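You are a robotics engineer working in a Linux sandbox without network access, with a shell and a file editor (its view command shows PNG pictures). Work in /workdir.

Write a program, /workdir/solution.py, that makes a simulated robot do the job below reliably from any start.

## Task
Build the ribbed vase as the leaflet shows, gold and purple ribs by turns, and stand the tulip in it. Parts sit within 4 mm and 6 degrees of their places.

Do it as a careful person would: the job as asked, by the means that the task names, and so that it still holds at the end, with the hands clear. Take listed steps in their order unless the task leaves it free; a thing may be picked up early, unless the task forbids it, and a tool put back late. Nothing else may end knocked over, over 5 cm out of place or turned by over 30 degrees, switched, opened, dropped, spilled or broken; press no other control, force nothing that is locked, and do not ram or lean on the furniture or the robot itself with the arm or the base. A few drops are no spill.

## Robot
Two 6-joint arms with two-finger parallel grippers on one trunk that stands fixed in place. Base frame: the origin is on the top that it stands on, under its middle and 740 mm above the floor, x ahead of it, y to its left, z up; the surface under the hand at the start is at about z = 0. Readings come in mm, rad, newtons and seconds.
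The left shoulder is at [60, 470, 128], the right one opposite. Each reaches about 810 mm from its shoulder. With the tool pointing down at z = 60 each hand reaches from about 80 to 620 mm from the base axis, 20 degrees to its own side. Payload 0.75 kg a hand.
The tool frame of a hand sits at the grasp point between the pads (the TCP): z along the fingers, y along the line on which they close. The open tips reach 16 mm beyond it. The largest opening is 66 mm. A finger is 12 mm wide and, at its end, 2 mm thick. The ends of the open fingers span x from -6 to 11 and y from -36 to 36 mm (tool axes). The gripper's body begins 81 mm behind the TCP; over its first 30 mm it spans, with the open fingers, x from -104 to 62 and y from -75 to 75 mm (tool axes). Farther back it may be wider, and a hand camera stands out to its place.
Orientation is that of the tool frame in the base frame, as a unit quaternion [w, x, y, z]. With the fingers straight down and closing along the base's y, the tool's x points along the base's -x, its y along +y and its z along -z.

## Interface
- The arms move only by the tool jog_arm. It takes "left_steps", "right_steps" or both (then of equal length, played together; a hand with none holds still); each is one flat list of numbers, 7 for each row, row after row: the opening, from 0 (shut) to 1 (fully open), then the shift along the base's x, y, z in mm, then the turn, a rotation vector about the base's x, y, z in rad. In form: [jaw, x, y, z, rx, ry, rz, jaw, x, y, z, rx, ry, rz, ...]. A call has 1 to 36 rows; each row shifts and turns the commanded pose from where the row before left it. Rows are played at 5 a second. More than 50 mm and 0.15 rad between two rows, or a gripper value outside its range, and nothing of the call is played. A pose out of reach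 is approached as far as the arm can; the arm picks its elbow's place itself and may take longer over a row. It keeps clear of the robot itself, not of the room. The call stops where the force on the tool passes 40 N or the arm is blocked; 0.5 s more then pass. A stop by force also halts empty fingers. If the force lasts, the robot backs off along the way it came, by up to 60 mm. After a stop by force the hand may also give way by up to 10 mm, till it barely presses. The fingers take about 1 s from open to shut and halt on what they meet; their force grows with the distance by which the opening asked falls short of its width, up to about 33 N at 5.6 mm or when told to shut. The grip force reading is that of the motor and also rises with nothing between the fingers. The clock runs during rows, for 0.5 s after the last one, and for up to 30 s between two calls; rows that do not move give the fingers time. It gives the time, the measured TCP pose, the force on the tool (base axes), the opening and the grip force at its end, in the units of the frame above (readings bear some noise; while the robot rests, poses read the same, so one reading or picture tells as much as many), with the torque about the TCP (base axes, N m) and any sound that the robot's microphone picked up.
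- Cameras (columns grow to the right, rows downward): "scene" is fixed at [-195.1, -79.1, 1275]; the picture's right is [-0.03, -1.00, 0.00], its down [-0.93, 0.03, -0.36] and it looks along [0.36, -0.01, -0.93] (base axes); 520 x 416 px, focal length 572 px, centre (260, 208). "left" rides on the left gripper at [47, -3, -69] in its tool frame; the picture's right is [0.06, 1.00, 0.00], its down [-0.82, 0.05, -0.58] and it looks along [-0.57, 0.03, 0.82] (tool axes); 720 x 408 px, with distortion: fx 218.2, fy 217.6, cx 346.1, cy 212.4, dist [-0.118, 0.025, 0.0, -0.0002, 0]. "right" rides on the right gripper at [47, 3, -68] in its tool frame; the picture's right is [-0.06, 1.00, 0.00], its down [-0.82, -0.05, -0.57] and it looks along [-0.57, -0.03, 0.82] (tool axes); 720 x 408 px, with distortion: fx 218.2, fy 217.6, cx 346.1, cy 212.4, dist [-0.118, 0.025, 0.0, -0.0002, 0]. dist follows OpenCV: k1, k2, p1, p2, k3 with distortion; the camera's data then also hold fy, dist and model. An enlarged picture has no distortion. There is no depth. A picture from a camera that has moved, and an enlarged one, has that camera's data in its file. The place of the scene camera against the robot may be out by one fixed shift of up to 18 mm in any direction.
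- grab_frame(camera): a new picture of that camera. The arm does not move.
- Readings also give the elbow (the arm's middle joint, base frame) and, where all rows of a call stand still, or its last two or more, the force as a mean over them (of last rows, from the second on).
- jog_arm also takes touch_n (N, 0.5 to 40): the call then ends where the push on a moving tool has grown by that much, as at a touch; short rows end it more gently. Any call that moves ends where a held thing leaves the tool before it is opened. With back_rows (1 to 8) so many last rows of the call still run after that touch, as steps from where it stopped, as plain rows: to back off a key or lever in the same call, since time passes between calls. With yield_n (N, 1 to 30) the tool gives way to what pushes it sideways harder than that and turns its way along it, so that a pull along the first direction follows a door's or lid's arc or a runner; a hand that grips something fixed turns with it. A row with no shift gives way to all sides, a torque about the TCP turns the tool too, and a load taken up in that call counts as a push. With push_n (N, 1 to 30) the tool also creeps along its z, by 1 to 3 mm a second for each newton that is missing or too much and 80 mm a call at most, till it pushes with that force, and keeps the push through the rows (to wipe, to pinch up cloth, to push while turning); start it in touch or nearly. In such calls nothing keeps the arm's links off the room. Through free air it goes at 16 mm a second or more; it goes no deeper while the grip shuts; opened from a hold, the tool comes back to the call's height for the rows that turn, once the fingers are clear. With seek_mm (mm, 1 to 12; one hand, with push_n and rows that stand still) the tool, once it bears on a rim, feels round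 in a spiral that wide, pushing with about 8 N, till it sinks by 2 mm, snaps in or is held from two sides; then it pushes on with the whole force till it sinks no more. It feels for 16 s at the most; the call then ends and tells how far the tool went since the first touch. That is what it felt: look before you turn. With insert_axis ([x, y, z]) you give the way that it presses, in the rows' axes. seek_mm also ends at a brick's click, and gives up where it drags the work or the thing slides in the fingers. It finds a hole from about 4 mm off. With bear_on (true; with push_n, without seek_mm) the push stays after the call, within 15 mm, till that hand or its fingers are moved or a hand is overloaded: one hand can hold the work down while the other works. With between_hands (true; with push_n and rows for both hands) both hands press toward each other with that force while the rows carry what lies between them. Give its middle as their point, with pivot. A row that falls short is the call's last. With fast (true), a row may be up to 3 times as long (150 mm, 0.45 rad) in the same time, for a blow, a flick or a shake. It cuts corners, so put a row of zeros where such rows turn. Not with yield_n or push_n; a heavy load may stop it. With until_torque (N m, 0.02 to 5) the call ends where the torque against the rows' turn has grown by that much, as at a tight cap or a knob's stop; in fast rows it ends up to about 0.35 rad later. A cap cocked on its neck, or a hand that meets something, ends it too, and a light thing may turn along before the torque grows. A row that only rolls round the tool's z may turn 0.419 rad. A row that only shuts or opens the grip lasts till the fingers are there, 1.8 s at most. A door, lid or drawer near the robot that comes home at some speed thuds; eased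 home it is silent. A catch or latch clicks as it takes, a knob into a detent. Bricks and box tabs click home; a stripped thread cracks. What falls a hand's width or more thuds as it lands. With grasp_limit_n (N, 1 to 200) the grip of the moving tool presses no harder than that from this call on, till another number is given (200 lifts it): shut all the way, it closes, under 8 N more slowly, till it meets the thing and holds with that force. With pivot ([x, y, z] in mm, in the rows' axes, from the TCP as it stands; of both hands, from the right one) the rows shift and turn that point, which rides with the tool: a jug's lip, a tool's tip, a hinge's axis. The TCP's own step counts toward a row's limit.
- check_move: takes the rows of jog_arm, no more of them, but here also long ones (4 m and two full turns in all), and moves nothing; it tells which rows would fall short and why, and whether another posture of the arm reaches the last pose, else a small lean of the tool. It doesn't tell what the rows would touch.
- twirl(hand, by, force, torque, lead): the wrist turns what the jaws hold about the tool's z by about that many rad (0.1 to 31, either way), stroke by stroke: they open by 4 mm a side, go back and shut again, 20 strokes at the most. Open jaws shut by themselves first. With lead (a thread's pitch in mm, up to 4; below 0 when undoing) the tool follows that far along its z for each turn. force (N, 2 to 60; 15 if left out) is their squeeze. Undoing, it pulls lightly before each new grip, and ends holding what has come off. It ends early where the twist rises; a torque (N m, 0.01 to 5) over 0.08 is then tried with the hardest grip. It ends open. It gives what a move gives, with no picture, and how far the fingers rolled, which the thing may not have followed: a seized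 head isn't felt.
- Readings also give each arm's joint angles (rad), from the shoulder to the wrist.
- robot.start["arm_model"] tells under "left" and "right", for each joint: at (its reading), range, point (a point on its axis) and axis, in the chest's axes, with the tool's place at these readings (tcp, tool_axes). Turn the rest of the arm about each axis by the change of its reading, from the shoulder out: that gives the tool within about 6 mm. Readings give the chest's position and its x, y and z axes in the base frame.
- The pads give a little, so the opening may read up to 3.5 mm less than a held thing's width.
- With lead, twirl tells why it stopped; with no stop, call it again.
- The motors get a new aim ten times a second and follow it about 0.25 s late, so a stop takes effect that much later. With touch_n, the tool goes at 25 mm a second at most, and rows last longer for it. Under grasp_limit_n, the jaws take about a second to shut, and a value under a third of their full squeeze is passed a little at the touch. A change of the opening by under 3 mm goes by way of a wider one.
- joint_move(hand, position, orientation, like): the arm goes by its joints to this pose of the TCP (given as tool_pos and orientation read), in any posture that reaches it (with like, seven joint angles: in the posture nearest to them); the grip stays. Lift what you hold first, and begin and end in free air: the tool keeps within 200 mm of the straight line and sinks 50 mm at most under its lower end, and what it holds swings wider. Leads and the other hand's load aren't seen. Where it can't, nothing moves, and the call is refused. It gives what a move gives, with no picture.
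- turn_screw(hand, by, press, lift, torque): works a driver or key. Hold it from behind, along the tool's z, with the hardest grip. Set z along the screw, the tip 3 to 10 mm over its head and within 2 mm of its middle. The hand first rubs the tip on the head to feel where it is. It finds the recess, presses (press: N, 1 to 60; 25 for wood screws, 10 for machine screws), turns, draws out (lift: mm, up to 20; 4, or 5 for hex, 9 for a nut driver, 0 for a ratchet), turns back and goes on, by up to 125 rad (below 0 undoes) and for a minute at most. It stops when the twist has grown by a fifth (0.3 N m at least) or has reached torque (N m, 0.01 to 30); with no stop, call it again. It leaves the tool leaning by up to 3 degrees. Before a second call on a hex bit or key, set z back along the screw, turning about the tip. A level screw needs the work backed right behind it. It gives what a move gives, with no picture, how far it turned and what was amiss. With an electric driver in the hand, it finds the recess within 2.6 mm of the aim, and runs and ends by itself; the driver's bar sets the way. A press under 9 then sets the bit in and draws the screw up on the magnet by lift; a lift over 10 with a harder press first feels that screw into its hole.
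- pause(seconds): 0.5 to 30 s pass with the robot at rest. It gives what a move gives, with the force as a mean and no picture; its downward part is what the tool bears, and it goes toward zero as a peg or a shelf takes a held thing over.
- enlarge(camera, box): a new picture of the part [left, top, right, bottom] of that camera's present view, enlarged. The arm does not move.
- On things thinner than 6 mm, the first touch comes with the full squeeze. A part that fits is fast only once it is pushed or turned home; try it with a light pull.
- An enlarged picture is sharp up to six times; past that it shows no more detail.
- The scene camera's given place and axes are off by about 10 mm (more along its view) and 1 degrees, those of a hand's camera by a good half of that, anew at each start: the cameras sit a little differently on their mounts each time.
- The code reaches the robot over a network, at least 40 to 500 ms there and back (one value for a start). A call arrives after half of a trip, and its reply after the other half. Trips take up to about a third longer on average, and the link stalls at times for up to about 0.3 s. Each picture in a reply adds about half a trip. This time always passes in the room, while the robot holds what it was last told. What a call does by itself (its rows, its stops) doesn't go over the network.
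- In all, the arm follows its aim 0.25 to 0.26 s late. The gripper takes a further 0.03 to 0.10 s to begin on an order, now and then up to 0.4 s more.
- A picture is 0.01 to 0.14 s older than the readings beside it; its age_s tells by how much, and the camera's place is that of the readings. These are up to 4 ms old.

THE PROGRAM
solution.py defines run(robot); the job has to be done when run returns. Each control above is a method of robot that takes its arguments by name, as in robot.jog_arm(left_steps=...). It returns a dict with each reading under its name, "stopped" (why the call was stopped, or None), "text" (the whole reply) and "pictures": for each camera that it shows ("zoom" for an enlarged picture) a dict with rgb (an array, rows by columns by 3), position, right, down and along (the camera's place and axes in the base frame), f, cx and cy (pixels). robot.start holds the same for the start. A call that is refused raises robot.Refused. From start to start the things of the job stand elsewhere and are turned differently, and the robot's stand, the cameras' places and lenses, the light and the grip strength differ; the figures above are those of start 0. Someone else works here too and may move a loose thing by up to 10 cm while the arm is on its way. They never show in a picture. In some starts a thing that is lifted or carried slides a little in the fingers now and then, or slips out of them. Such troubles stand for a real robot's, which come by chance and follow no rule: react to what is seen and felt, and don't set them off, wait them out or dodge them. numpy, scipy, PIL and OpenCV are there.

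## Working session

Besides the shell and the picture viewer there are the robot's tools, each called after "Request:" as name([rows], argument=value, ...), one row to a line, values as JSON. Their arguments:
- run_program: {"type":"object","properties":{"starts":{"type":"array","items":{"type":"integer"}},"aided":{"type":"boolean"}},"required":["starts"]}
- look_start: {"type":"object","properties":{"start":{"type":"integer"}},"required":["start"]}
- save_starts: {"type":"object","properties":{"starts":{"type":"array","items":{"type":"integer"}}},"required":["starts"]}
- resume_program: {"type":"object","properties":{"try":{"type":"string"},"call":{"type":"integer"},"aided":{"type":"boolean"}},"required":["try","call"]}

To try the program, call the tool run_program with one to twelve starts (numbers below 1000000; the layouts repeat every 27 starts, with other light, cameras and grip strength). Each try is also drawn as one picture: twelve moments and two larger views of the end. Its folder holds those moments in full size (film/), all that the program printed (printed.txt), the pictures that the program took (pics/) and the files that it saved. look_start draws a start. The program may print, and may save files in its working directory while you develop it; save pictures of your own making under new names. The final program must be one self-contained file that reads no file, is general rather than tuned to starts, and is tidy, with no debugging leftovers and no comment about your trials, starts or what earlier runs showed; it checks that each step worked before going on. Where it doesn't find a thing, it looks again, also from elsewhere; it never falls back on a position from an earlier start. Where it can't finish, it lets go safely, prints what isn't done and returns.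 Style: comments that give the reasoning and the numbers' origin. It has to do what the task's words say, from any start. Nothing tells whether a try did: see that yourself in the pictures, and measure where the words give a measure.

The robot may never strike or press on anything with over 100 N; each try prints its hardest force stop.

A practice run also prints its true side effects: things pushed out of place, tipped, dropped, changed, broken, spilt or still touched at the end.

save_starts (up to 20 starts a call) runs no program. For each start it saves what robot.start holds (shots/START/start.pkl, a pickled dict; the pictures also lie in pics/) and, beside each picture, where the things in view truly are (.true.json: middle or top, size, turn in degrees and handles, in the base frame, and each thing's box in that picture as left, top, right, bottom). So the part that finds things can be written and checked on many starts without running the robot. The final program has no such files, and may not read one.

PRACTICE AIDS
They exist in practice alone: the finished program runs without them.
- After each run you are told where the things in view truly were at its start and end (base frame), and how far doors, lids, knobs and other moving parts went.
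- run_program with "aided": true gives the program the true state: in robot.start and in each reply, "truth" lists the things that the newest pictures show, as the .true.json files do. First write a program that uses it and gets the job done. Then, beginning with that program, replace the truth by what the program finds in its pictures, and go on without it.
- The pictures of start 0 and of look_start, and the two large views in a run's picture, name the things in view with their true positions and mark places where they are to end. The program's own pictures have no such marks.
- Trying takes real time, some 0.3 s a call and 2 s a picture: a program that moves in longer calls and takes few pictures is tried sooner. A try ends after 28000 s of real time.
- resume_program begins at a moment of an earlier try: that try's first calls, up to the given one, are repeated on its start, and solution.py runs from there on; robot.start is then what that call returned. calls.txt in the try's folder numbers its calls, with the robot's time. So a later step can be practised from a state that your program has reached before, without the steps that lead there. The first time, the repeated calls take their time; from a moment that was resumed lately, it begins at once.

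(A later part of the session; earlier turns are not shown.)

```bash
cd /workdir && sed -n 44,66p src/b_arm.py; cat src/c_world.py src/d_see.py
```

```text
    # The motors' stiffness in N m per rad, from how the readings of force and pose go together.
    SERVO = vec(43, 125, 135, 10.4, 37, 30)
    # In rad: half of the dead band that friction gives each joint, and its sag for each unit of _weight.
    BAND = vec(0.004, 0.015, 0.008, 0.005, 0.005, 0.002)
    SAG = vec(0, -0.005, -0.003, 0, 0, 0)

    def __init__(self, link, side):
        self.link, self.side = link, side
        self.sign = 1 if side == "right" else -1
        model = link.state["arm_model"][side]
        points, at = np.array(model["point"]) + link.state["chest position"], model["at"]
        self.shoulder = points[1]
        upper = points[3] - points[1]
        self.lengths = norm(upper), norm(points[5] - points[3]), norm(np.subtract(model["tcp"], model["point"][5]))
        # Joints are counted here by the links' own directions; the upper arm is cranked.
        self.crank = math.atan2(norm(upper[:2]), upper[2]) - at[1]
        self.limits = np.sort([self._joints(r) for r in np.array(model["range"]).T], 0)
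        # A nearly straight elbow or wrist makes small moves of the tool into wild ones of the joints.
        self.limits[0, [2, 4]] = 0.3
        self.jaw = 1.0
        self.last_fix = self.teal = None
        self.errors = np.zeros(len(self.SPREAD))
        self.fixes, self.trail, self.finger_points = [], [], None


# ------------------------------------------------------------------ shapes

FAR = 40.0  # Gaps wider than this are all alike to the planner.


class Shape:
    """A solid made of convex pieces, each given by its corners."""

    def __init__(self, *pieces):
        self.pieces, planes, points = [], [], []
        for piece in pieces:
            hull = ConvexHull(piece)
            self.pieces.append(hull.points[hull.vertices])
            planes.append(np.unique(np.round(hull.equations, 4), axis=0))
            creased = abs(hull.equations[hull.neighbors, :3] - hull.equations[:, None, :3]).max(2) > 0.01
            for face, k in zip(*np.nonzero(creased & (hull.neighbors > np.arange(len(creased))[:, None]))):
                a, b = hull.points[np.delete(hull.simplices[face], k)]
                points.append(np.linspace(a, b, int(norm(b - a) / 9) + 2))
        self.planes, self.starts = np.vstack(planes), np.cumsum([0] + [len(p) for p in planes[:-1]])
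        self.corners, self.points = np.vstack(self.pieces), np.unique(np.round(np.vstack(points), 1), axis=0)
        self.low, self.high = self.corners.min(0), self.corners.max(0)
        self.centre, self.radius = (self.low + self.high) / 2, norm(self.high - self.low) / 2

    def distance(self, points):
        """The least distance of these points from the solid; below zero inside it."""
        points = points[np.all((points > self.low - FAR) & (points < self.high + FAR), 1)]
        heights = points @ self.planes[:, :3].T + self.planes[:, 3]
        return np.maximum.reduceat(heights, self.starts, 1).min(initial=FAR)

    def covers(self, eye, points, grown=0.0, reach=1.0):
        """Which lines from the eye meet the solid within `reach` times the way to their points."""
        rate = (points - eye) @ self.planes[:, :3].T
        at = (grown - self.planes @ vec(eye, 1)) / np.where(abs(rate) < 1e-9, 1e-9, rate)
        enter = np.maximum.reduceat(np.where(rate <= -1e-9, at, 0), self.starts, 1)
        leave = np.minimum.reduceat(np.where(rate > -1e-9, at, reach), self.starts, 1)
        # A piece round the eye is the camera's own housing.
        return np.any((enter > 0) & (enter < np.minimum(leave, reach)), 1)


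def box(xs, ys, zs):
    return np.array(list(itertools.product(xs, ys, zs)), float)


def plate(outline, half):
    return np.array([(x, y, z) for x, z in outline for y in (-half, half)], float)


def lathe(profile, sides=16, facets=None):
    """Corners of a turned piece, set a little out so that its mean radius is the given one."""
    grow = 1 + (math.pi / sides) ** 2 / 3
    return np.array([grow * r * heading(360 * k / sides) + z * EZ for r, z in profile for k in facets or range(sides)])


@functools.cache
def hand_shape(gap):
    """Fingers, rail, camera, drive block and motor in tool axes, as the other hand's camera measures them."""
    sections = (((-1, 9), (0, 2), 15.5), ((-8, 12), (0, 8), 0), ((-17, 17), (2.5, 20), -20),
                ((-25, 25), (4, 26), -35), ((-28, 28), (6, 27), -50), ((-24, 24), (7, 27), -80))
    finger = np.vstack([box(xs, ys, [z]) for xs, ys, z in sections]) + EY * gap / 2
    return Shape(finger, finger * [1, -1, 1], box((-25, 19), (-75, 75), (-98, -80)),
                 box((19, 64), (-20, 20), (-100, -66)), box((-110, -25), (-25, 25), (-138, -93)),
                 box((-40, 25), (-28, 28), (-215, -98)))


FOREARM = Shape(box((-35, 35), (-35, 35), (-300, 15)))


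class Thing:
    def __init__(self, shape, pose=Pose()):
        self.shape, self.pose = shape, pose

    def middle(self):
        return self.pose(self.shape.centre)

    def gap_to(self, others):
        """The clearance from the nearest of these: own edges against their faces, their corners against own."""
        least = FAR
        for other in others:
            seen = other.pose.inv() @ self.pose
            centre = seen(self.shape.centre)
            if norm(centre - np.clip(centre, other.shape.low, other.shape.high)) < self.shape.radius + least:
                least = min(least, other.shape.distance(seen(self.shape.points)),
                            self.shape.distance(seen.inv()(other.shape.corners)))
        return least


def hidden(eye, points, things, grown=1.5):
    covered = np.zeros(len(points), bool)
    for thing in things:
        back = thing.pose.inv()
        covered |= thing.shape.covers(back(eye), back(points), grown)
    return covered


# --------------------------------------------------------------- the parts

# `tool` is the tool's pose in the part's frame; the gaps are those to come in with, of the part
# itself and to let go with; `cost` ranks the grasps by how surely they put the part in.
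Grasp = namedtuple("Grasp", "tool opening width release cost")

# `face` is what of the shape has the colour; `tip` goes in first; `spins` leave the part looking
# the same; `lying` are the ways it rests on a level surface; `play` is how far its middle may
# be measured off its place, along its own x and y.
Kind = namedtuple("Kind", "colour shape face tip spins lying grasps play", defaults=[(4, 4)])


def pinches(spots, tilts, gaps, backs=((0, 0),), frame=np.eye(3)):
    """Grasps at spots on a part; the fingers close along the frame's y, tilt about it and stop
    short of the spot by a back. Each spot, tilt and back comes with its cost."""
    return [Grasp(Pose(spot, frame @ about(EY, tilt) @ DOWN @ about(EZ, flip)) @ Pose(-back * EZ), *gaps, a + b + c)
            for spot, a in spots for tilt, b in tilts for back, c in backs for flip in (0, 180)]


def make_kinds():
    """The kit's parts, measured in enlarged pictures against the mat's grid; z is up in the vase."""
    one, round_ = [Pose()], [Pose(R=about(EZ, a)) for a in range(0, 360, 15)]

    # A rib's origin is over the middle of its tab, with x toward its belly.
    body = plate([(-22.6, 0), (13.9, 0), (22.1, 12), (28.8, 26), (32, 39), (32.6, 51), (30.9, 63), (26.4, 76),
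                  (18.8, 88), (8.4, 99), (-5.6, 112), (-22.6, 112)], 2.5)
    horn = plate([(-22.6, 111), (-14.2, 111), (-14.2, 123), (-17.8, 131), (-22, 131)], 2.5)
    tab = plate([(-11, 1), (11, 1), (11, -12), (9.5, -15), (-9.5, -15), (-11, -12)], 2.5)
    # Held low and right over the tab, a push on the tab does not turn it in the fingers.
    gaps = 26, 5.5, 17
    grasps = pinches([((x, 0, h), abs(x) / 4 + (h - 60) / 12) for x in (0, 6) for h in (60, 70, 80, 90)],
                     [(t, abs(t) / 25) for t in range(-45, 46, 15)], gaps)
    # Grasps at its ends leave the middle free for the other hand.
    grasps += pinches([((-14, 0, 102), 10)], [(-75, 0), (-55, 0), (-35, 0)], gaps)
    grasps += pinches([((6, 0, 28), 6), ((16, 0, 28), 9)], [(55, 0), (65, 0), (75, 0)], gaps)
    grasps += pinches([((-12, 0, 28), 9)], [(-55, 0), (-65, 0), (-75, 0)], gaps)
    # One that lies flat can only be taken across its width, with the fingertips.
    for side in (90, -90):
        grasps += pinches([((5, 0, 48), 16)], [(35, 1), (55, 0), (90, 0), (125, 0)], (66, 55, 66), [(9, 1), (12, 0)], about(EZ, side))
    flat = [Pose((0, 0, 3), about(EX, a)) for a in (90, -90)]
    # Leaning inward by 2.5 mm it would bar the tube's way; sideways the slot lets it lean by 2 mm at most.
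    rib = Kind(None, Shape(body, horn, tab), Shape(body, horn), -15 * EZ, one, flat, grasps, (2.5, 5))

    # In the vase only 11 mm of the tube stand out over the ribs, so the fingertips take its very end.
    shape, gaps = Shape(lathe([(12, 0), (12, 158)])), (46, 24, 34)
    grasps = pinches([((0, 0, 150), 0), ((0, 0, 152), 1.5)], [(30, 1), (45, 0), (60, 0), (75, 0.5)], gaps, [(4, 0), (7, 0.5)])
    grasps += pinches([((0, 0, 80), 8)], [(90, 0)], gaps, [(4, 0)])
    tube = Kind("teal", shape, shape, 0 * EZ, round_, [Pose((0, 0, 12), about(EX, 90))], grasps)

    # The fingertips reach 15.5 beyond the TCP and have to stay above the collar's lower face.
    shape = Shape(*(lathe(box((23.5, 29.5), (0, 13), [0])[:, :2], 24, (k, k + 1)) for k in range(24)))
    grasps = pinches([((0, 0, 17.5), 0), ((0, 0, 19.5), 2)], [(0, 0), (20, 1.5)], (66, 59, 66))
    collar = Kind("yellow", shape, shape, 0 * EZ, round_, one, grasps)

    # Where the stem lies flat on the mat, the fingertips can pass its middle by no more than its radius.
    shape = Shape(lathe([(4, 0), (4, 180)], 8), lathe([(5, 178.5), (14, 187), (17, 198), (15, 209), (8, 222)], 12))
    grasps = pinches([((0, 0, h), (164 - h) / 16) for h in (164, 150, 136, 115, 90, 65)], [(70, 0.5), (90, 0)],
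                     (26, 8, 22), [(1, 0), (5, 1), (8, 2), (10.5, 4)])
    tulip = Kind("tulip", shape, shape, 0 * EZ, round_, [Pose((0, 0, 4), about(EX, 86.3))], grasps, (12, 12))
    return rib._replace(colour="gold"), rib._replace(colour="purple"), tube, collar, tulip


GOLD, PURPLE, TUBE, COLLAR, TULIP = make_kinds()

# A place for a part: its pose there, the heights over it at which the part enters something
# narrow, the offset from which it sets out, and the heights from which it may be let go.
Seat = namedtuple("Seat", "name pose entries gate drops", defaults=[(0,)])


class Part(Thing):
    """`seat` is what it now stands in, `origin` what it stood in at first; `doubt` calls for a new look."""

    def __init__(self, name, kind, seat=None):
        super().__init__(kind.shape, seat and seat.pose)
        self.name, self.kind, self.seat, self.origin = name, kind, seat, seat
        self.doubt, self.last_seen = seat is None, np.zeros(3)

    def offset(self, seat):
        """How far its middle lies beside its place in a seat, in units of its play, and above it; and its lean in degrees."""
        off = seat.pose.inv() @ self.pose
        miss = off(self.shape.centre) - self.shape.centre
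        return norm(miss[:2] / self.kind.play), miss[2], math.degrees(math.acos(min(off.R[2, 2], 1)))


def rack_seat(y, yaw):
    return Seat(f"rack {y}", Pose((-30, y, 26), about(EZ, yaw)), [15], vec(0, 0, 32))


RACK_PLACES = (135, 190, 245, -135, -190, -245)
SLOT_RADIUS = 36.2
SLOT_ANGLES = range(30, 360, 60)
HOLDER = Seat("holder", Pose((100, 150, BOARD_Z)), [30], vec(0, 0, 48))
FLOOR = [Thing(Shape(box((-500, 700), (-800, 800), (-20, 0)))), Thing(Shape(box(BOARD_BOX[:2], BOARD_BOX[2:], (0, BOARD_Z))))]
FIXTURES = [Thing(Shape(piece)) for piece in (
    box((-52, -8), (122, 258), (0, 26)), box((-52, -8), (-258, -122), (0, 26)),  # racks
    box((79, 121), (129, 171), (0, 38)), box((82, 118), (-158, -122), (0, 43)))]  # the tube's and the tulip's holders
FIXTURES.append(Thing(Shape(*(box((64, 76), (-15, 15), (0, 22)) @ about(EZ, a) for a in (45, 135, 225, 315)))))
FOOT = Shape(lathe([(FOOT_R, -22), (FOOT_R, 0)], 32))
FOOT_HOLES = Shape(lathe([(12.4, -0.1), (12.4, 0)], 24),
                   *(box((24.95, 47.45), (-2.75, 2.75), (-0.1, 0)) @ about(EZ, a).T for a in SLOT_ANGLES))
# The leaflet leans back by 30 degrees from its lower edge; it is taken to be wider than the board.
LEAFLET = Shape(plate([(0, 0), (195, 0), (155, 268)], 380))
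# The camera's pole and the arms' stands in the base frame; their feet are 30 mm too large, as the robot itself shuns them by so much.
STANDS = Shape(lathe([(82, 0), (82, 35), (55, 55)]), lathe([(30, 0), (30, 1000)], 8),
               *(lathe([(138, 0), (138, 45), (100, 105)], 12) + (60, y, 0) for y in (470, -470)))


# ------------------------------------------------------------------- paths

def backed(tool, by):
    return tool @ Pose(-by * EZ)


def limb(arm, q, gap):
    """An arm's hand and forearm at these joint angles."""
    tool, points, axes = arm.chain(q + arm.joint_errors(q, arm.errors))
    fore = Pose(points[3], np.column_stack([np.cross(axes[2], axes[3]), axes[2], axes[3]]))
    return [Thing(hand_shape(round(gap)), arm.base() @ tool), Thing(FOREARM, arm.base() @ fore)]


def route(arm, goal, clearance, margin=14.0):
    """Corners of a short joint path to the goal that keeps its distance from everything; or None.

    Random postures round the direct way are joined up, and only those legs are checked that
    the shortest way through them would use."""
    start, rng = arm.joints(), np.random.default_rng(0)
    nodes, ends = [start, goal], [(q, clearance(q) - 1.5) for q in (start, goal)]

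    def spare(q):
        # Next to a tight start or goal, less than the margin has to do.
        return clearance(q) - min(margin, *(gap + 0.15 * arm.travel(q, end) for end, gap in ends))

    @functools.cache
    def is_free(i, j):
        length, done = arm.travel(nodes[i], nodes[j]), 3.0
        while done < length:
            room = spare(nodes[i] + (nodes[j] - nodes[i]) * done / length)
            if room < 0:
                return False
            done += max(4.0, 0.7 * room)
        return True

    blocked = set()
    for scatter in (0, 0.6, 1.0, 1.5, 0):
        while True:
            cost = arm.travel(np.array(nodes)[:, None], np.array(nodes)) + 30
            for i, j in blocked:
                cost[i, j] = cost[j, i] = 0
            before = dijkstra(cost, indices=1, return_predecessors=True)[1]
            if before[0] < 0:
                break
            way = [0]
            while way[-1] != 1:
                way.append(int(before[way[-1]]))
            bad = next((leg for leg in zip(way, way[1:]) if not is_free(*sorted(leg))), None)
            if bad is None:
                arm.trail += [nodes[i] for i in way[:-1]]
                return [nodes[i] for i in way[1:]]
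            blocked.add(bad)
        if scatter:
            tools = [arm.true_pose(start + np.clip(rng.uniform(-0.4, 1.4), 0, 1) * (goal - start)).nudged(
                scatter * vec(rng.normal(0, 45, 2), rng.uniform(-20, 130), rng.normal(0, 0.1, 3))) for _ in range(25)]
        else:
            # Mostly it does to back off and rise at both ends, leaning toward the shoulder where reach runs out.
            tools = [backed(tool, back).shifted(unit(arm.base()(arm.shoulder) - tool.p)[:2] * inward, rise)
                     for tool in (arm.true_pose(q) for q in (start, (start + goal) / 2, goal))
                     for back, rise, inward in ((0, 50, 0), (0, 110, 0), (0, 150, 0), (0, 110, 60), (0, 160, 110),
                                                (30, 20, 0), (30, 140, 0))]
        # The way it came is a way out, too.
        nodes += [q for q in [*map(arm.solve, tools), *arm.trail[-8:] * (scatter == 0.6)] if q is not None and spare(q) > 0]
    return route(arm, goal, clearance, 8.0) if margin > 8 else None


# ------------------------------------------------------------------ seeing

def likeness(view, colour):
    """How much each pixel has a part's colour, from 0 to 1.

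    Colours are taken against the mat's in the same camera, which cancels its cast and brightness."""
    g = view.log_colours(0.8) - view.teal
    red, blue, light = g[..., 0] - g[..., 1], g[..., 2] - g[..., 1], g[..., 1]
    if colour == "purple":
        return ramp(red, 0.35, 0.6) * ramp(blue, 0.05, 0.3)
    if colour == "gold":
        return ramp(red, 0.3, 0.5) * ramp(blue, -0.42, -0.68) * ramp(light, 0.6, 0.3)
    if colour == "yellow":
        return ramp(red, 0.25, 0.42) * ramp(blue, -0.32, -0.58)
    if colour == "teal":
        # The tube is a little greener than the mat; its lit rim is far paler.
        return ramp(red, 0.33, 0.17) * np.maximum(ramp(blue, -0.035, -0.085) * ramp(light, -1.6, -1.1), ramp(light, 0.55, 0.75))
    if colour == "tulip":
        return np.maximum(ramp(red, 0.3, 0.1) * ramp(blue, -0.14, -0.32), ramp(red, 0.75, 1.0) * ramp(blue, -0.3, -0.12))
    if colour == "marble":
        return ramp(red, 0.12, 0.25) * ramp(blue, -0.36, -0.24) * ramp(light, -0.7, -0.3)
    if colour == "paper":
        return ramp(blue, -0.2, -0.06) * ramp(light, 0.2, 0.5)
    return ramp(light, np.percentile(light, 90) - 0.1, np.percentile(light, 90) - 0.5)


def filled(like, size):
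    """A likeness without its holes of under `size` pixels across: the ribs are set with bits of mirror."""
    _, labels, stats, _ = cv2.connectedComponentsWithStats((like < 0.4).astype(np.uint8), connectivity=4)
    small = stats[:, 2:4].max(1) < size
    small[0] = False
    return np.maximum(like, ndi.binary_dilation(small[labels]))


def outline(shape, eye, spacing=3.0):
    """Points on a shape's outline as seen from the eye, each with the direction out of it."""
    ahead = unit(shape.centre - eye)
    across = np.linalg.svd(ahead[None])[2][1:]
    points, outward = [], []
    for piece in shape.pieces:
        flat = (piece - eye) @ across.T / np.maximum((piece - eye) @ ahead, 1)[:, None]
        ring = piece[cv2.convexHull(1000 * flat.astype(np.float32), returnPoints=False)[:, 0]]
        edges = np.roll(ring, -1, 0) - ring
        normals = unit(np.cross(edges, ring - eye))
        normals *= np.sign(((ring - piece.mean(0)) * normals).sum(1))[:, None]
        counts = np.round(np.linalg.norm(np.cross(edges, ahead), axis=1) / spacing + 0.2).astype(int)
        shares = np.hstack([(np.arange(n) + 0.5) / max(n, 1) for n in counts])
        points.append(np.repeat(ring, counts, 0) + np.repeat(edges, counts, 0) * shares[:, None])
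        outward.append(np.repeat(normals, counts, 0))
    points, outward = np.vstack(points), np.vstack(outward)
    keep = ~shape.covers(eye, points + 0.8 * outward, reach=9.0)
    return points[keep], outward[keep]


def edges_near(view, like, pose, shape, reach):
    """The visible points of an outline, and for each how far out the picture's edge lies and how clear it is."""
    points, outward = outline(shape, pose.inv()(view.pose.p))
    points, outward = pose(points), outward @ pose.R.T
    keep = view.shows(view.pixels(points), 5) & ~hidden(view.pose.p, points, view.blockers)
    keep &= (points - view.pose.p) @ view.pose.R[:, 2] > 0.35 * np.linalg.norm(points - view.pose.p, axis=1)
    points, outward = points[keep], outward[keep]
    pixel = norm(pose(shape.centre) - view.pose.p) / view.f[0]
    step = max(0.5 * pixel, reach / 30)
    width = max(2, round(max(1.5, 2 * pixel) / step))
    offsets = step * np.arange(-(n := round(reach / step) + width + 1), n + 1)
    sums = np.cumsum(sample(like, view.pixels(points[:, None] + offsets[:, None] * outward[:, None])), 1) / width
    drop = 2 * sums[:, width:-width] - sums[:, :-2 * width] - sums[:, 2 * width:]
    offsets = offsets[width:-width] + step / 2
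    best = np.argmax((drop - 0.25 * (offsets / reach) ** 2)[:, 1:-1], 1) + 1
    left, top, right = (drop[np.arange(len(best)), best + k] for k in (-1, 0, 1))
    shift = np.clip(0.5 * (right - left) / np.maximum(2 * top - left - right, 1e-6), -1, 1)
    miss = offsets[best] + step * shift
    if reach < 3:
        # Blur lets a bright ground eat into a colour; the true edge is where the light itself is half way.
        steps = np.linspace(-3.5, 3.5, 15) * pixel
        light = sample(view.rgb.astype(np.float32), view.pixels(points[:, None] + (miss[:, None] + steps)[..., None] * outward[:, None])) ** 2.2
        contrast = light[:, :2].mean(1) - (ground := light[:, -2:].mean(1))
        inside = np.clip(np.einsum("nkc,nc->nk", light - ground[:, None], contrast) / ((contrast ** 2).sum(1, keepdims=True) + 1e-9), 0, 1)
        miss = miss + np.clip((inside.mean(1) - 0.5) * 15 * (steps[1] - steps[0]), -2 * pixel, 2 * pixel)
    return points, outward, miss, ramp(top, 0.15, 0.5), pixel


def fit(views, colour, shape, guess, spread, pivot=None):
    """The pose at which a shape's outline lies on the edges of its colour, and the share of it that does.

    `spread` says how far the guess may be out, in mm along and degrees about the axes of the
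    `pivot` frame; without one, those of the board at the shape's middle."""
    spread = vec(spread[:3], np.radians(spread[3:]))
    frame = start = pivot or Pose(guess(shape.centre))
    offset, axes = start.inv() @ guess, np.kron(np.eye(2), start.R)
    prior = axes @ np.diag(spread ** -2) @ axes.T
    likes = [likeness(view, colour) for view in views]
    if colour in ("gold", "purple"):
        likes = [filled(like, 16 * view.f[0] / norm(start.p - view.pose.p)) for view, like in zip(views, likes)]
    wide = min(2 * norm(spread[:3]) + norm(spread[3:]) * shape.radius, 14.0)
    for reach in np.maximum(wide * vec(1, 1, 0.7, 0.5, 0.3, 0.2, 0.1, 0), 2.0):
        found = [edges_near(view, like, frame @ offset, shape, reach) for view, like in zip(views, likes)]
        points, outward, miss, clear = (np.concatenate([f[k] for f in found]) for k in range(4))
        pixel = np.concatenate([np.full(len(f[0]), f[4]) for f in found])
        J = np.hstack([outward, np.cross(points - frame.p, outward)])
        step, drift = np.zeros(6), start.to(frame)
        for width in reach * vec(1, 0.5, 0.25):
            # Neighbouring points share their errors, so each counts as three times less sure than it is.
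            Jw = J.T * clear / (9 * (0.06 + 0.1 * pixel ** 2)) / (1 + ((miss - J @ step) / (width + 0.5 * pixel)) ** 2) ** 2
            step = np.linalg.solve(Jw @ J + prior, Jw @ miss - prior @ drift)
        frame = frame.nudged(step)
    agree = (clear > 0.5) & (abs(miss - J @ step) < 0.8 + pixel)
    return frame @ offset, agree.sum() / max(len(agree), 40)


def lying_guesses(view, kind):
    """Poses on the table at which the part's shadow from above best matches its colour, best first."""
    cell, span = 2.0, np.arange(-260.0, 261.0, 2.0)
    ground = np.stack(np.meshgrid(span, span, indexing="ij"), -1)
    ground = np.concatenate([ground + view.pose.p[:2], np.full_like(ground[..., :1], 14.0)], -1)
    uv = view.pixels(ground)
    like = sample(likeness(view, kind.colour), uv) * view.shows(uv)
    like[unit(ground - view.pose.p) @ view.pose.R[:, 2] < 0.4] = 0
    rows, cols = np.nonzero(like > 0.1)
    known = hidden(view.pose.p, ground[rows, cols], view.blockers, 2.0)
    like[rows[known], cols[known]] = 0
    half, guesses = int(kind.shape.radius / cell) + 6, []
    for lying, yaw in itertools.product(kind.lying, [0] if kind is COLLAR else range(0, 360, 6)):
        pose = Pose(R=about(EZ, yaw)) @ lying
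        pose = pose.shifted(-pose(kind.shape.centre)[:2], 0)
        mask = np.zeros((2 * half + 1, 2 * half + 1), np.float32)
        for piece in kind.face.pieces:
            cv2.fillConvexPoly(mask, cv2.convexHull(np.round(pose(piece)[:, 1::-1] / cell + half).astype(np.int32)), 1)
        rim = cv2.dilate(mask, np.ones((9, 9))) - cv2.dilate(mask, np.ones((3, 3)))
        score = cv2.filter2D(like.astype(np.float32), -1, mask / mask.sum() - rim / rim.sum(), borderType=cv2.BORDER_CONSTANT)
        spot = ground[np.unravel_index(np.argmax(score), score.shape)]
        on_mat = BOARD_BOX[0] < spot[0] < BOARD_BOX[1] and BOARD_BOX[2] < spot[1] < BOARD_BOX[3]
        guesses.append((score.max(), pose.shifted(spot[:2], BOARD_Z if on_mat else 2)))
    return [pose for score, pose in sorted(guesses, key=lambda g: -g[0])[:3] if score > 0.25]


def leaflet_pose(views):
    """Where the leaflet's lower edge runs: the line beyond the mat at which wood turns to paper."""
    xs, ys, slopes = np.arange(160.0, 260.0), np.arange(-100.0, 81.0, 6.0), np.radians(np.arange(-4.0, 4.1))
    ground = np.stack(np.broadcast_arrays(xs[:, None] - slopes[:, None, None] * ys, ys, 0.0), -1)
    paper = np.zeros(ground.shape[:2])
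    for view in views:
        uv = view.pixels(ground)
        ahead = unit(ground - view.pose.p) @ view.pose.R[:, 2] > 0.4
        paper += (sample(likeness(view, "paper"), uv) * (view.shows(uv) & ahead).all(1, keepdims=True)).mean(2)
    rise = paper[:, 6:] - paper[:, :-6]
    k, i = np.unravel_index(np.argmax(rise), rise.shape)
    # Unseen, it is taken to stand as near as it can: at the mat's edge.
    return Pose((xs[i + 3], 0, 0), turn(EZ * slopes[k])) if rise.max() > 0.5 else Pose((BOARD_BOX[1], 0, 0))
```

```bash
cd /workdir && sed -n 1,340p src/e_job.py
```

```text
# ----------------------------------------------------------------- the job

def hand_pose(p, yaw=0.0, tilt=0.0, roll=0.0):
    """Fingers down, the camera looking toward `yaw`; tilt swings the tips that way too."""
    return Pose(p, about(EZ, yaw) @ about(EY, -tilt) @ about(EX, roll) @ DOWN)


def best_of(candidates, penalty):
    """The (score, item) that is best after its penalty, which is only worked out where it can matter."""
    best = (-math.inf, None)
    for score, item in sorted(candidates, key=lambda c: -c[0]):
        if score <= best[0]:
            break
        best = max(best, (score - penalty(item), item), key=lambda c: c[0])
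    return best


def resting(shape, pose):
    """A fitted pose, raised by as much as it sinks into the mat or the table."""
    return pose.shifted(0, 0, max(0, -Thing(shape, pose).gap_to(FLOOR)))


def squared(grip, tool):
    """A part's pose in the tool's frame, keeping only what the pads allow: a shift along them and a turn between them."""
    return Pose().nudged(Pose().to(grip @ tool) * vec(1, 0, 1, 0, 1, 0)) @ tool.inv()


@functools.cache
def clear_of(shape, grasp):
    """How far back from a grasp the fingers are clear of the part; None if the part does not fit the hand there."""
    part = [Thing(shape)]
    if Thing(hand_shape(round(grasp.width) + 4), grasp.tool).gap_to(part) < 1:
        return None
    return next((by for by in range(45, 200, 10) if Thing(hand_shape(0), backed(grasp.tool, by)).gap_to(part) > 8), None)


def room_between(giver, taker):
    """The clearance between two holds on one part, as the taker comes, as both hold and as the giver opens."""
    old, new = giver.grasp, taker.grasp
    return min(Thing(hand_shape(round(a)), taker.tool).gap_to([Thing(hand_shape(round(b)), giver.tool)])
               for a, b in ((new.opening, old.width), (new.width, old.width), (new.width, old.release)))


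# A way to hold a part: the hand, its grasp, the tool's pose in the part's frame (the grasp's, spun
# round the part or as measured), and how far back from there the fingers are clear of it.
Hold = namedtuple("Hold", "score arm grasp tool clear")

# Where a hold brings a part: a seat, with the part's spin there and the height from which it is
# let go. For a handover the seat is in the air and `taker` is the other hand's hold.
Plan = namedtuple("Plan", "score hold seat spin drop taker", defaults=[None])

# A plan that scores under this is tight or awkward enough to look for a detour.
POOR = -12


class Job:
    def __init__(self, robot):
        self.link = Link(robot)
        self.arms = [Arm(self.link, "left"), Arm(self.link, "right")]
        self.foot = Thing(FOOT, Pose((0, 0, FOOT_TOP)))
        self.furniture = FIXTURES + [self.foot]
        # The part in hand, the hold on it, and its pose in the tool's frame.
        self.held = self.hold = self.grip = None
        # How often each (hand, grasp, seat's name) has failed.
        self.failures = Counter()
        ribs = [Part(f"{kind.colour} rib {n % 3 + 1}", kind, rack_seat(y, 0 if abs(y) == 190 else 180))
                for n, (kind, y) in enumerate(zip([GOLD] * 3 + [PURPLE] * 3, RACK_PLACES))]
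        self.parts = ribs + [Part("tube", TUBE, HOLDER), Part("collar", COLLAR), Part("tulip", TULIP)]

    # ---- where things are

    @property
    def holder(self):
        return self.hold and self.hold.arm

    def other(self, arm):
        return self.arms[arm is self.arms[0]]

    def limbs(self, arm, q=None, gap=None):
        """An arm's hand, forearm and load."""
        things = limb(arm, arm.joints() if q is None else q, arm.gap() if gap is None else gap)
        return things + ([Thing(self.held.shape, things[0].pose @ self.grip)] if arm is self.holder else [])

    def scenery(self, but=None):
        return [t for t in self.furniture + self.parts if t.pose is not None and t is not but and t is not self.held]

    def clearance(self, arm):
        """How near the arm and its load come to anything, as a function of its joint angles."""
        neighbour = self.limbs(self.other(arm))
        things, gap = self.scenery() + FLOOR + neighbour[2:], max(arm.gap(), arm.jaw * MAX_GAP)
        # The other arm is given 20 mm more, as only part of it is modelled.
        return lambda q: min(min(t.gap_to(things), t.gap_to(neighbour[:2]) - 20) for t in self.limbs(arm, q, gap))

    def slot(self, angle):
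        # From the gate, 18 mm farther out, a rib comes in without passing over its neighbours.
        return Seat(angle, self.foot.pose @ Pose(SLOT_RADIUS * heading(angle), about(EZ, angle)), [15], 18 * heading(angle) + 34 * EZ)

    def middle_seat(self, part):
        """Heights of the tube, collar and tulip over the foot's top, from the parts' own sizes."""
        z, entries, drops = {"tube": (-16, [147, 16], (0, 4, 8)), "collar": (112, [19], (0,)),
                             "tulip": (-12, [154], range(8, 50, 7))}[part.name]
        return Seat(part.name, self.foot.pose.shifted(0, 0, z), entries, (max(entries[0], 142 - z) + 16) * EZ, drops)

    def clearings(self, part, posture):
        """Seats on the mat for a part in this posture, those with most room round them first."""
        things, seats = self.scenery(part), []
        for x, y, yaw in itertools.product(range(-80, 140, 30), range(-270, 271, 45), range(0, 360, 30)):
            pose = Pose(R=about(EZ, yaw)) @ posture
            pose = pose.shifted(vec(x, y, BOARD_Z - pose(part.shape.corners)[:, 2].min()) - pose(part.shape.centre) * [1, 1, 0])
            corners = pose(part.shape.corners)[:, :2]
            if np.all((corners > BOARD_BOX[::2]) & (corners < BOARD_BOX[1::2])) and (yaw == 0 or part.kind is not COLLAR):
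                seats.append((Thing(part.shape, pose).gap_to(things) - norm((pose.p - part.middle())[:2]) / 100, pose))
        return [Seat("mat", pose, [], 50 * EZ, (2,)) for room, pose in sorted(seats, key=lambda s: -s[0])[:12] if room > 8]

    # ---- moving

    def check(self, stopped):
        """Turn a lost load or a cut-short move into a Trouble."""
        if stopped and self.held:
            self.link.call("pause", seconds=1.5)
        if self.held and self.holder.gap() < 0.5 * self.hold.grasp.width:
            part, tool = self.held, self.holder.pose()
            self.hold = self.held = part.pose = part.seat = None
            part.doubt, part.last_seen = True, tool.p
            raise Trouble(f"the {part.name} slipped out of the fingers")
        if stopped:
            raise Trouble(f"a move was cut short: {stopped}")

    def withdraw(self, arm):
        """After a mishap the hand may be in among things: a load comes out upward, bare fingers backward."""
        clearance = self.clearance(arm)
        for _ in range(14):
            out = arm.pose().shifted(15 * EZ) if arm is self.holder else backed(arm.pose(), 15)
            if clearance(arm.joints()) > 2.5 or arm.solve(out, 0.03) is None:
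                break
            self.glide(arm, out, 5, False)

    def go(self, arm, goal):
        """Take a clear way to a pose or to joint angles."""
        self.withdraw(arm)
        q = arm.solve(goal, 0.03) if isinstance(goal, Pose) else goal
        corners = None if q is None else route(arm, q, self.clearance(arm))
        if corners is None:
            raise Trouble(f"the {arm.side} arm has no clear way")
        self.check(arm.follow(arm.sweep(corners)))

    def glide(self, arm, goal, speed, free=True):
        self.check(arm.glide(goal, speed, free))

    def park(self, arm):
        """High beside its own stand, the hand is out of the other's way."""
        arm.jaw = 1.0
        q = arm.inverse(hand_pose((230, -arm.sign * 420, 290), arm.sign * 30))
        if arm.travel(arm.joints(), q) > 40:
            self.go(arm, q)

    # ---- looking

    def look(self, arm, thing):
        """An enlarged picture of a thing; the full one before it fixes the camera's place."""
        view = arm.look()
        uv = view.pixels(thing.pose(thing.shape.corners))
        rim = 22 * view.f[0] / norm(thing.middle() - view.pose.p)
        low = np.clip(uv.min(0) - rim, 0, view.size - 40)
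        high = np.clip(uv.max(0) + rim, low + 40, view.size)
        close = arm.look(vec(low, high).astype(int).tolist())
        close.blockers, close.whole = self.blockers(thing, self.arms), view
        close.joints = {each: each.joints() for each in self.arms}
        return close

    def blockers(self, thing, arms):
        return self.scenery(thing) + [t for arm in arms for t in self.limbs(arm)[:2 if thing is self.held else 3]]

    def viewpoints(self, arm, thing, heights, dips, taken=()):
        """The best (score, joint angles) from which the arm's camera sees a thing, well apart from those taken.

        `heights` are in degrees over the thing, `dips` how far it lies toward the fingers in the picture."""
        centre, here, eye = thing.middle(), arm.joints(), arm.mount().p
        flat = thing.shape is GOLD.shape
        candidates = []
        for yaw, height, dip, far in itertools.product(range(0, 360, 15), heights, dips, (200, 250, 320, 400)):
            sight = heading(yaw) * math.cos(math.radians(height)) - EZ * math.sin(math.radians(height))
            apart = min((math.degrees(math.acos(min(sight @ unit(centre - place), 1))) for place in taken), default=90)
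            if apart < 20:
                continue
            tool = hand_pose(centre - far * sight, yaw, 55 - height - dip) @ Pose(-eye)
            q = arm.solve(tool, 0.15)
            if q is not None:
                side_on = flat * 5 * (1 - min(abs(sight @ thing.pose.R[:, 1]), 0.9))
                candidates.append((-far / 100 - arm.travel(here, q) / 400 - side_on - arm.awkwardness(q)
                                   - abs(height - heights[0]) / 20 - max(0, 35 - apart) / 2, q))
        clearance = self.clearance(arm)
        things = self.blockers(thing, [self.other(arm)])

        def penalty(q):
            if clearance(q) < 18:
                return math.inf
            hand = limb(arm, q, MAX_GAP)[0]
            camera = hand.pose(eye)
            points = thing.pose(outline(thing.shape, thing.pose.inv()(camera), 6.0)[0])
            return 8 * hidden(camera, points, things + [hand]).mean()

        return best_of(candidates, penalty)

    def views_of(self, thing, arms, heights, dips, count=2):
        """Enlarged pictures of a thing from different sides, by the arm that is best placed."""
        arm, (_, q) = max(((arm, self.viewpoints(arm, thing, heights, dips)) for arm in arms), key=lambda c: c[1][0])
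        views, arm.jaw = [], 1.0
        if len(arms) > 1:
            self.park(self.other(arm))
        self.withdraw(arm)
        tried = []
        while q is not None and len(tried) < count + 2:
            tried.append((arm.true_pose(q) @ arm.mount()).p)
            corners = route(arm, q, self.clearance(arm))
            if corners:
                self.check(arm.follow(arm.sweep(corners)))
                views.append(self.look(arm, thing))
            q = self.viewpoints(arm, thing, heights, dips, tried)[1] if len(views) < count else None
        if not views:
            raise Trouble("no camera can be brought into view")
        return views

    def survey(self):
        """Calibrate both arms on the mat's grid, in postures that turn every joint, high over all parts."""
        views = {}
        for arm in self.arms:
            # The foot stands about this far ahead and to the right; the grid search allows for 160 mm either way.
            arm.errors[:2] = -250, 60
            views[arm] = [arm.place_view(View(self.link.state["pictures"][arm.side]), 8)]
        for arm in self.arms:
            if not arm.fixes:
                arm.errors[:4] = self.other(arm).errors[:4]
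        for x, y, z, yaw, tilt, roll in ((20, 140, 230, 0, 0, 0), (30, 200, 240, 60, -10, 0), (60, 140, 230, -40, 15, 0),
                                         (40, 150, 215, 95, 0, 0), (20, 200, 215, 10, -20, 15), (40, 180, 215, 30, 20, -15)):
            goals = {arm: arm.solve(hand_pose((x, -arm.sign * y, z), arm.sign * yaw, tilt, arm.sign * roll)) for arm in self.arms}
            self.check(self.link.follow({arm: arm.sweep([q]) for arm, q in goals.items() if q is not None}))
            for arm in self.arms:
                views[arm].append(arm.look(cells=1 if arm.fixes else 8))
        for arm in self.arms:
            if len(arm.fixes) < 3:
                raise Trouble(f"the {arm.side} camera does not find the mat")
            arm.finger_points = finger_edge_points(views[arm], arm.read_mount)
            arm.refit()
            arm.teal = np.median(np.vstack([v.log_colours(1.0)[mat_mask(v)] for v in views[arm]]), 0)
            for view in views[arm]:
                view.teal = arm.teal
        views = [view for arm in self.arms for view in views[arm] if view.fixed]
        self.furniture += [Thing(STANDS, self.arms[1].base()), Thing(LEAFLET, leaflet_pose(views))]
        for part in self.parts[-2:]:
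            self.spot(part, views)

    def spot(self, part, views):
        """Look for a part that lies loose; it gets the pose that the pictures agree with best, if any."""
        best = 0.45
        for view in sorted(views, key=lambda v: -likeness(v, part.kind.colour).sum())[:4]:
            view.blockers = self.scenery(part)
            for guess in lying_guesses(view, part.kind):
                pose, share = fit([view], part.kind.colour, part.kind.face, guess, (5, 5, 2, 4, 4, 4))
                if share > best:
                    best, part.pose = share, pose
        return best > 0.45

    def find(self, part):
        """Measure a part from two sides; if it is not where it was, search the table, nearest first."""
        if part.pose is not None:
            if self.measure(part):
                return
            part.last_seen, part.pose, part.seat = part.middle(), None, None
        spots = [vec(x, y, 0) for x in (-130, 0, 130) for y in (-400, -250, -90, 90, 250)]
        for spot in [part.last_seen * [1, 1, 0]] + sorted(spots, key=lambda s: norm((s - part.last_seen)[:2])):
            try:
                views = self.views_of(Thing(Shape(box((-60, 60), (-60, 60), (9, 10))), Pose(spot)), self.arms, (70, 55), (-20,), 1)
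            except Trouble:
                continue
            if self.spot(part, [views[0].whole]):
                if self.measure(part):
                    return
                part.pose = None
        raise Trouble(f"the {part.name} is nowhere to be seen")

    def measure(self, part):
        """Refit a part's pose from two sides; True if it is there."""
        kind = part.kind
        views = self.views_of(part, self.arms, (35, 50, 20) if part.seat else (60, 70, 45), (0, -20))
        pose, share = fit(views, kind.colour, kind.face, part.pose, (4, 4, 4, 4, 4, 4))
        if share < 0.6 and not part.seat and self.spot(part, [views[0].whole]):
            pose, share = fit(views, kind.colour, kind.face, part.pose, (5, 5, 5, 8, 8, 5))
        if share > 0.45:
            part.pose, part.doubt = resting(part.shape, pose), False
            if part.seat and part.offset(part.seat)[0] > 4:
                part.seat = None
        return share > 0.45

    def measure_foot(self):
        """The foot has a millimetre and two degrees of play between its stops, and each rib stirs it."""
        views = [self.look(arm, self.foot) for arm in self.arms]
        # Its rim always shows; its slots, which alone tell its turn, are hidden once most ribs are in.
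        for colour, shape, turning in (("marble", FOOT, 0.1), ("holes", FOOT_HOLES, 1)):
            pose, share = fit(views, colour, shape, self.foot.pose, (0.7, 0.7, 0.1, 0.1, 0.1, turning))
            if share > 0.5:
                self.foot.pose = pose

    def measure_grip(self, with_foot):
        """The other hand looks how the part sits in the fingers."""
        arm, viewer, part = self.holder, self.other(self.holder), self.held
        kind, rib = part.kind, part.shape is GOLD.shape
        for rise in (0, 40, 40):
            if rise:
                self.go(arm, arm.pose().shifted(rise * EZ))
            part.pose = arm.look().tool @ self.grip
            if self.viewpoints(viewer, part, (30, 45, 15), (0, 15))[0] > POOR:
                break
        views = self.views_of(part, [viewer], (30, 45, 15), (0, 15))
        if with_foot:
            self.measure_foot()
        # The holding arm creeps by a millimetre or two meanwhile, so each view is moved along with it.
        tool = arm.pose()
        for view in views:
            view.pose = tool @ arm.pose(view.joints[arm]).inv() @ view.pose
        # It can only have slid along the pads and turned between them.
        best = (None, 0.0)
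        for angle in (0, 12, -12, 25, -25, 40, -40):
            guess = tool @ Pose(R=about(EY, angle)) @ self.grip
            best = max(best, fit(views, kind.colour, kind.face, guess, (4, 0.7, 4, 0.5 if rib else 1.5, 5, 0.5 if rib else 1.5), tool),
                       key=lambda f: f[1])
            if best[1] > 0.7:
                break
        if best[1] < 0.35:
            raise Trouble(f"the {part.name} cannot be made out in the fingers")
        part.pose, self.grip = best[0], tool.inv() @ best[0]

    # ---- planning

    def rate(self, arm, ways, things):
        """The best (score, choice) of some ways, each a choice, its cost and the tool's poses with the fingers' gaps."""
        candidates = []
        for choice, cost, stops in ways:
```

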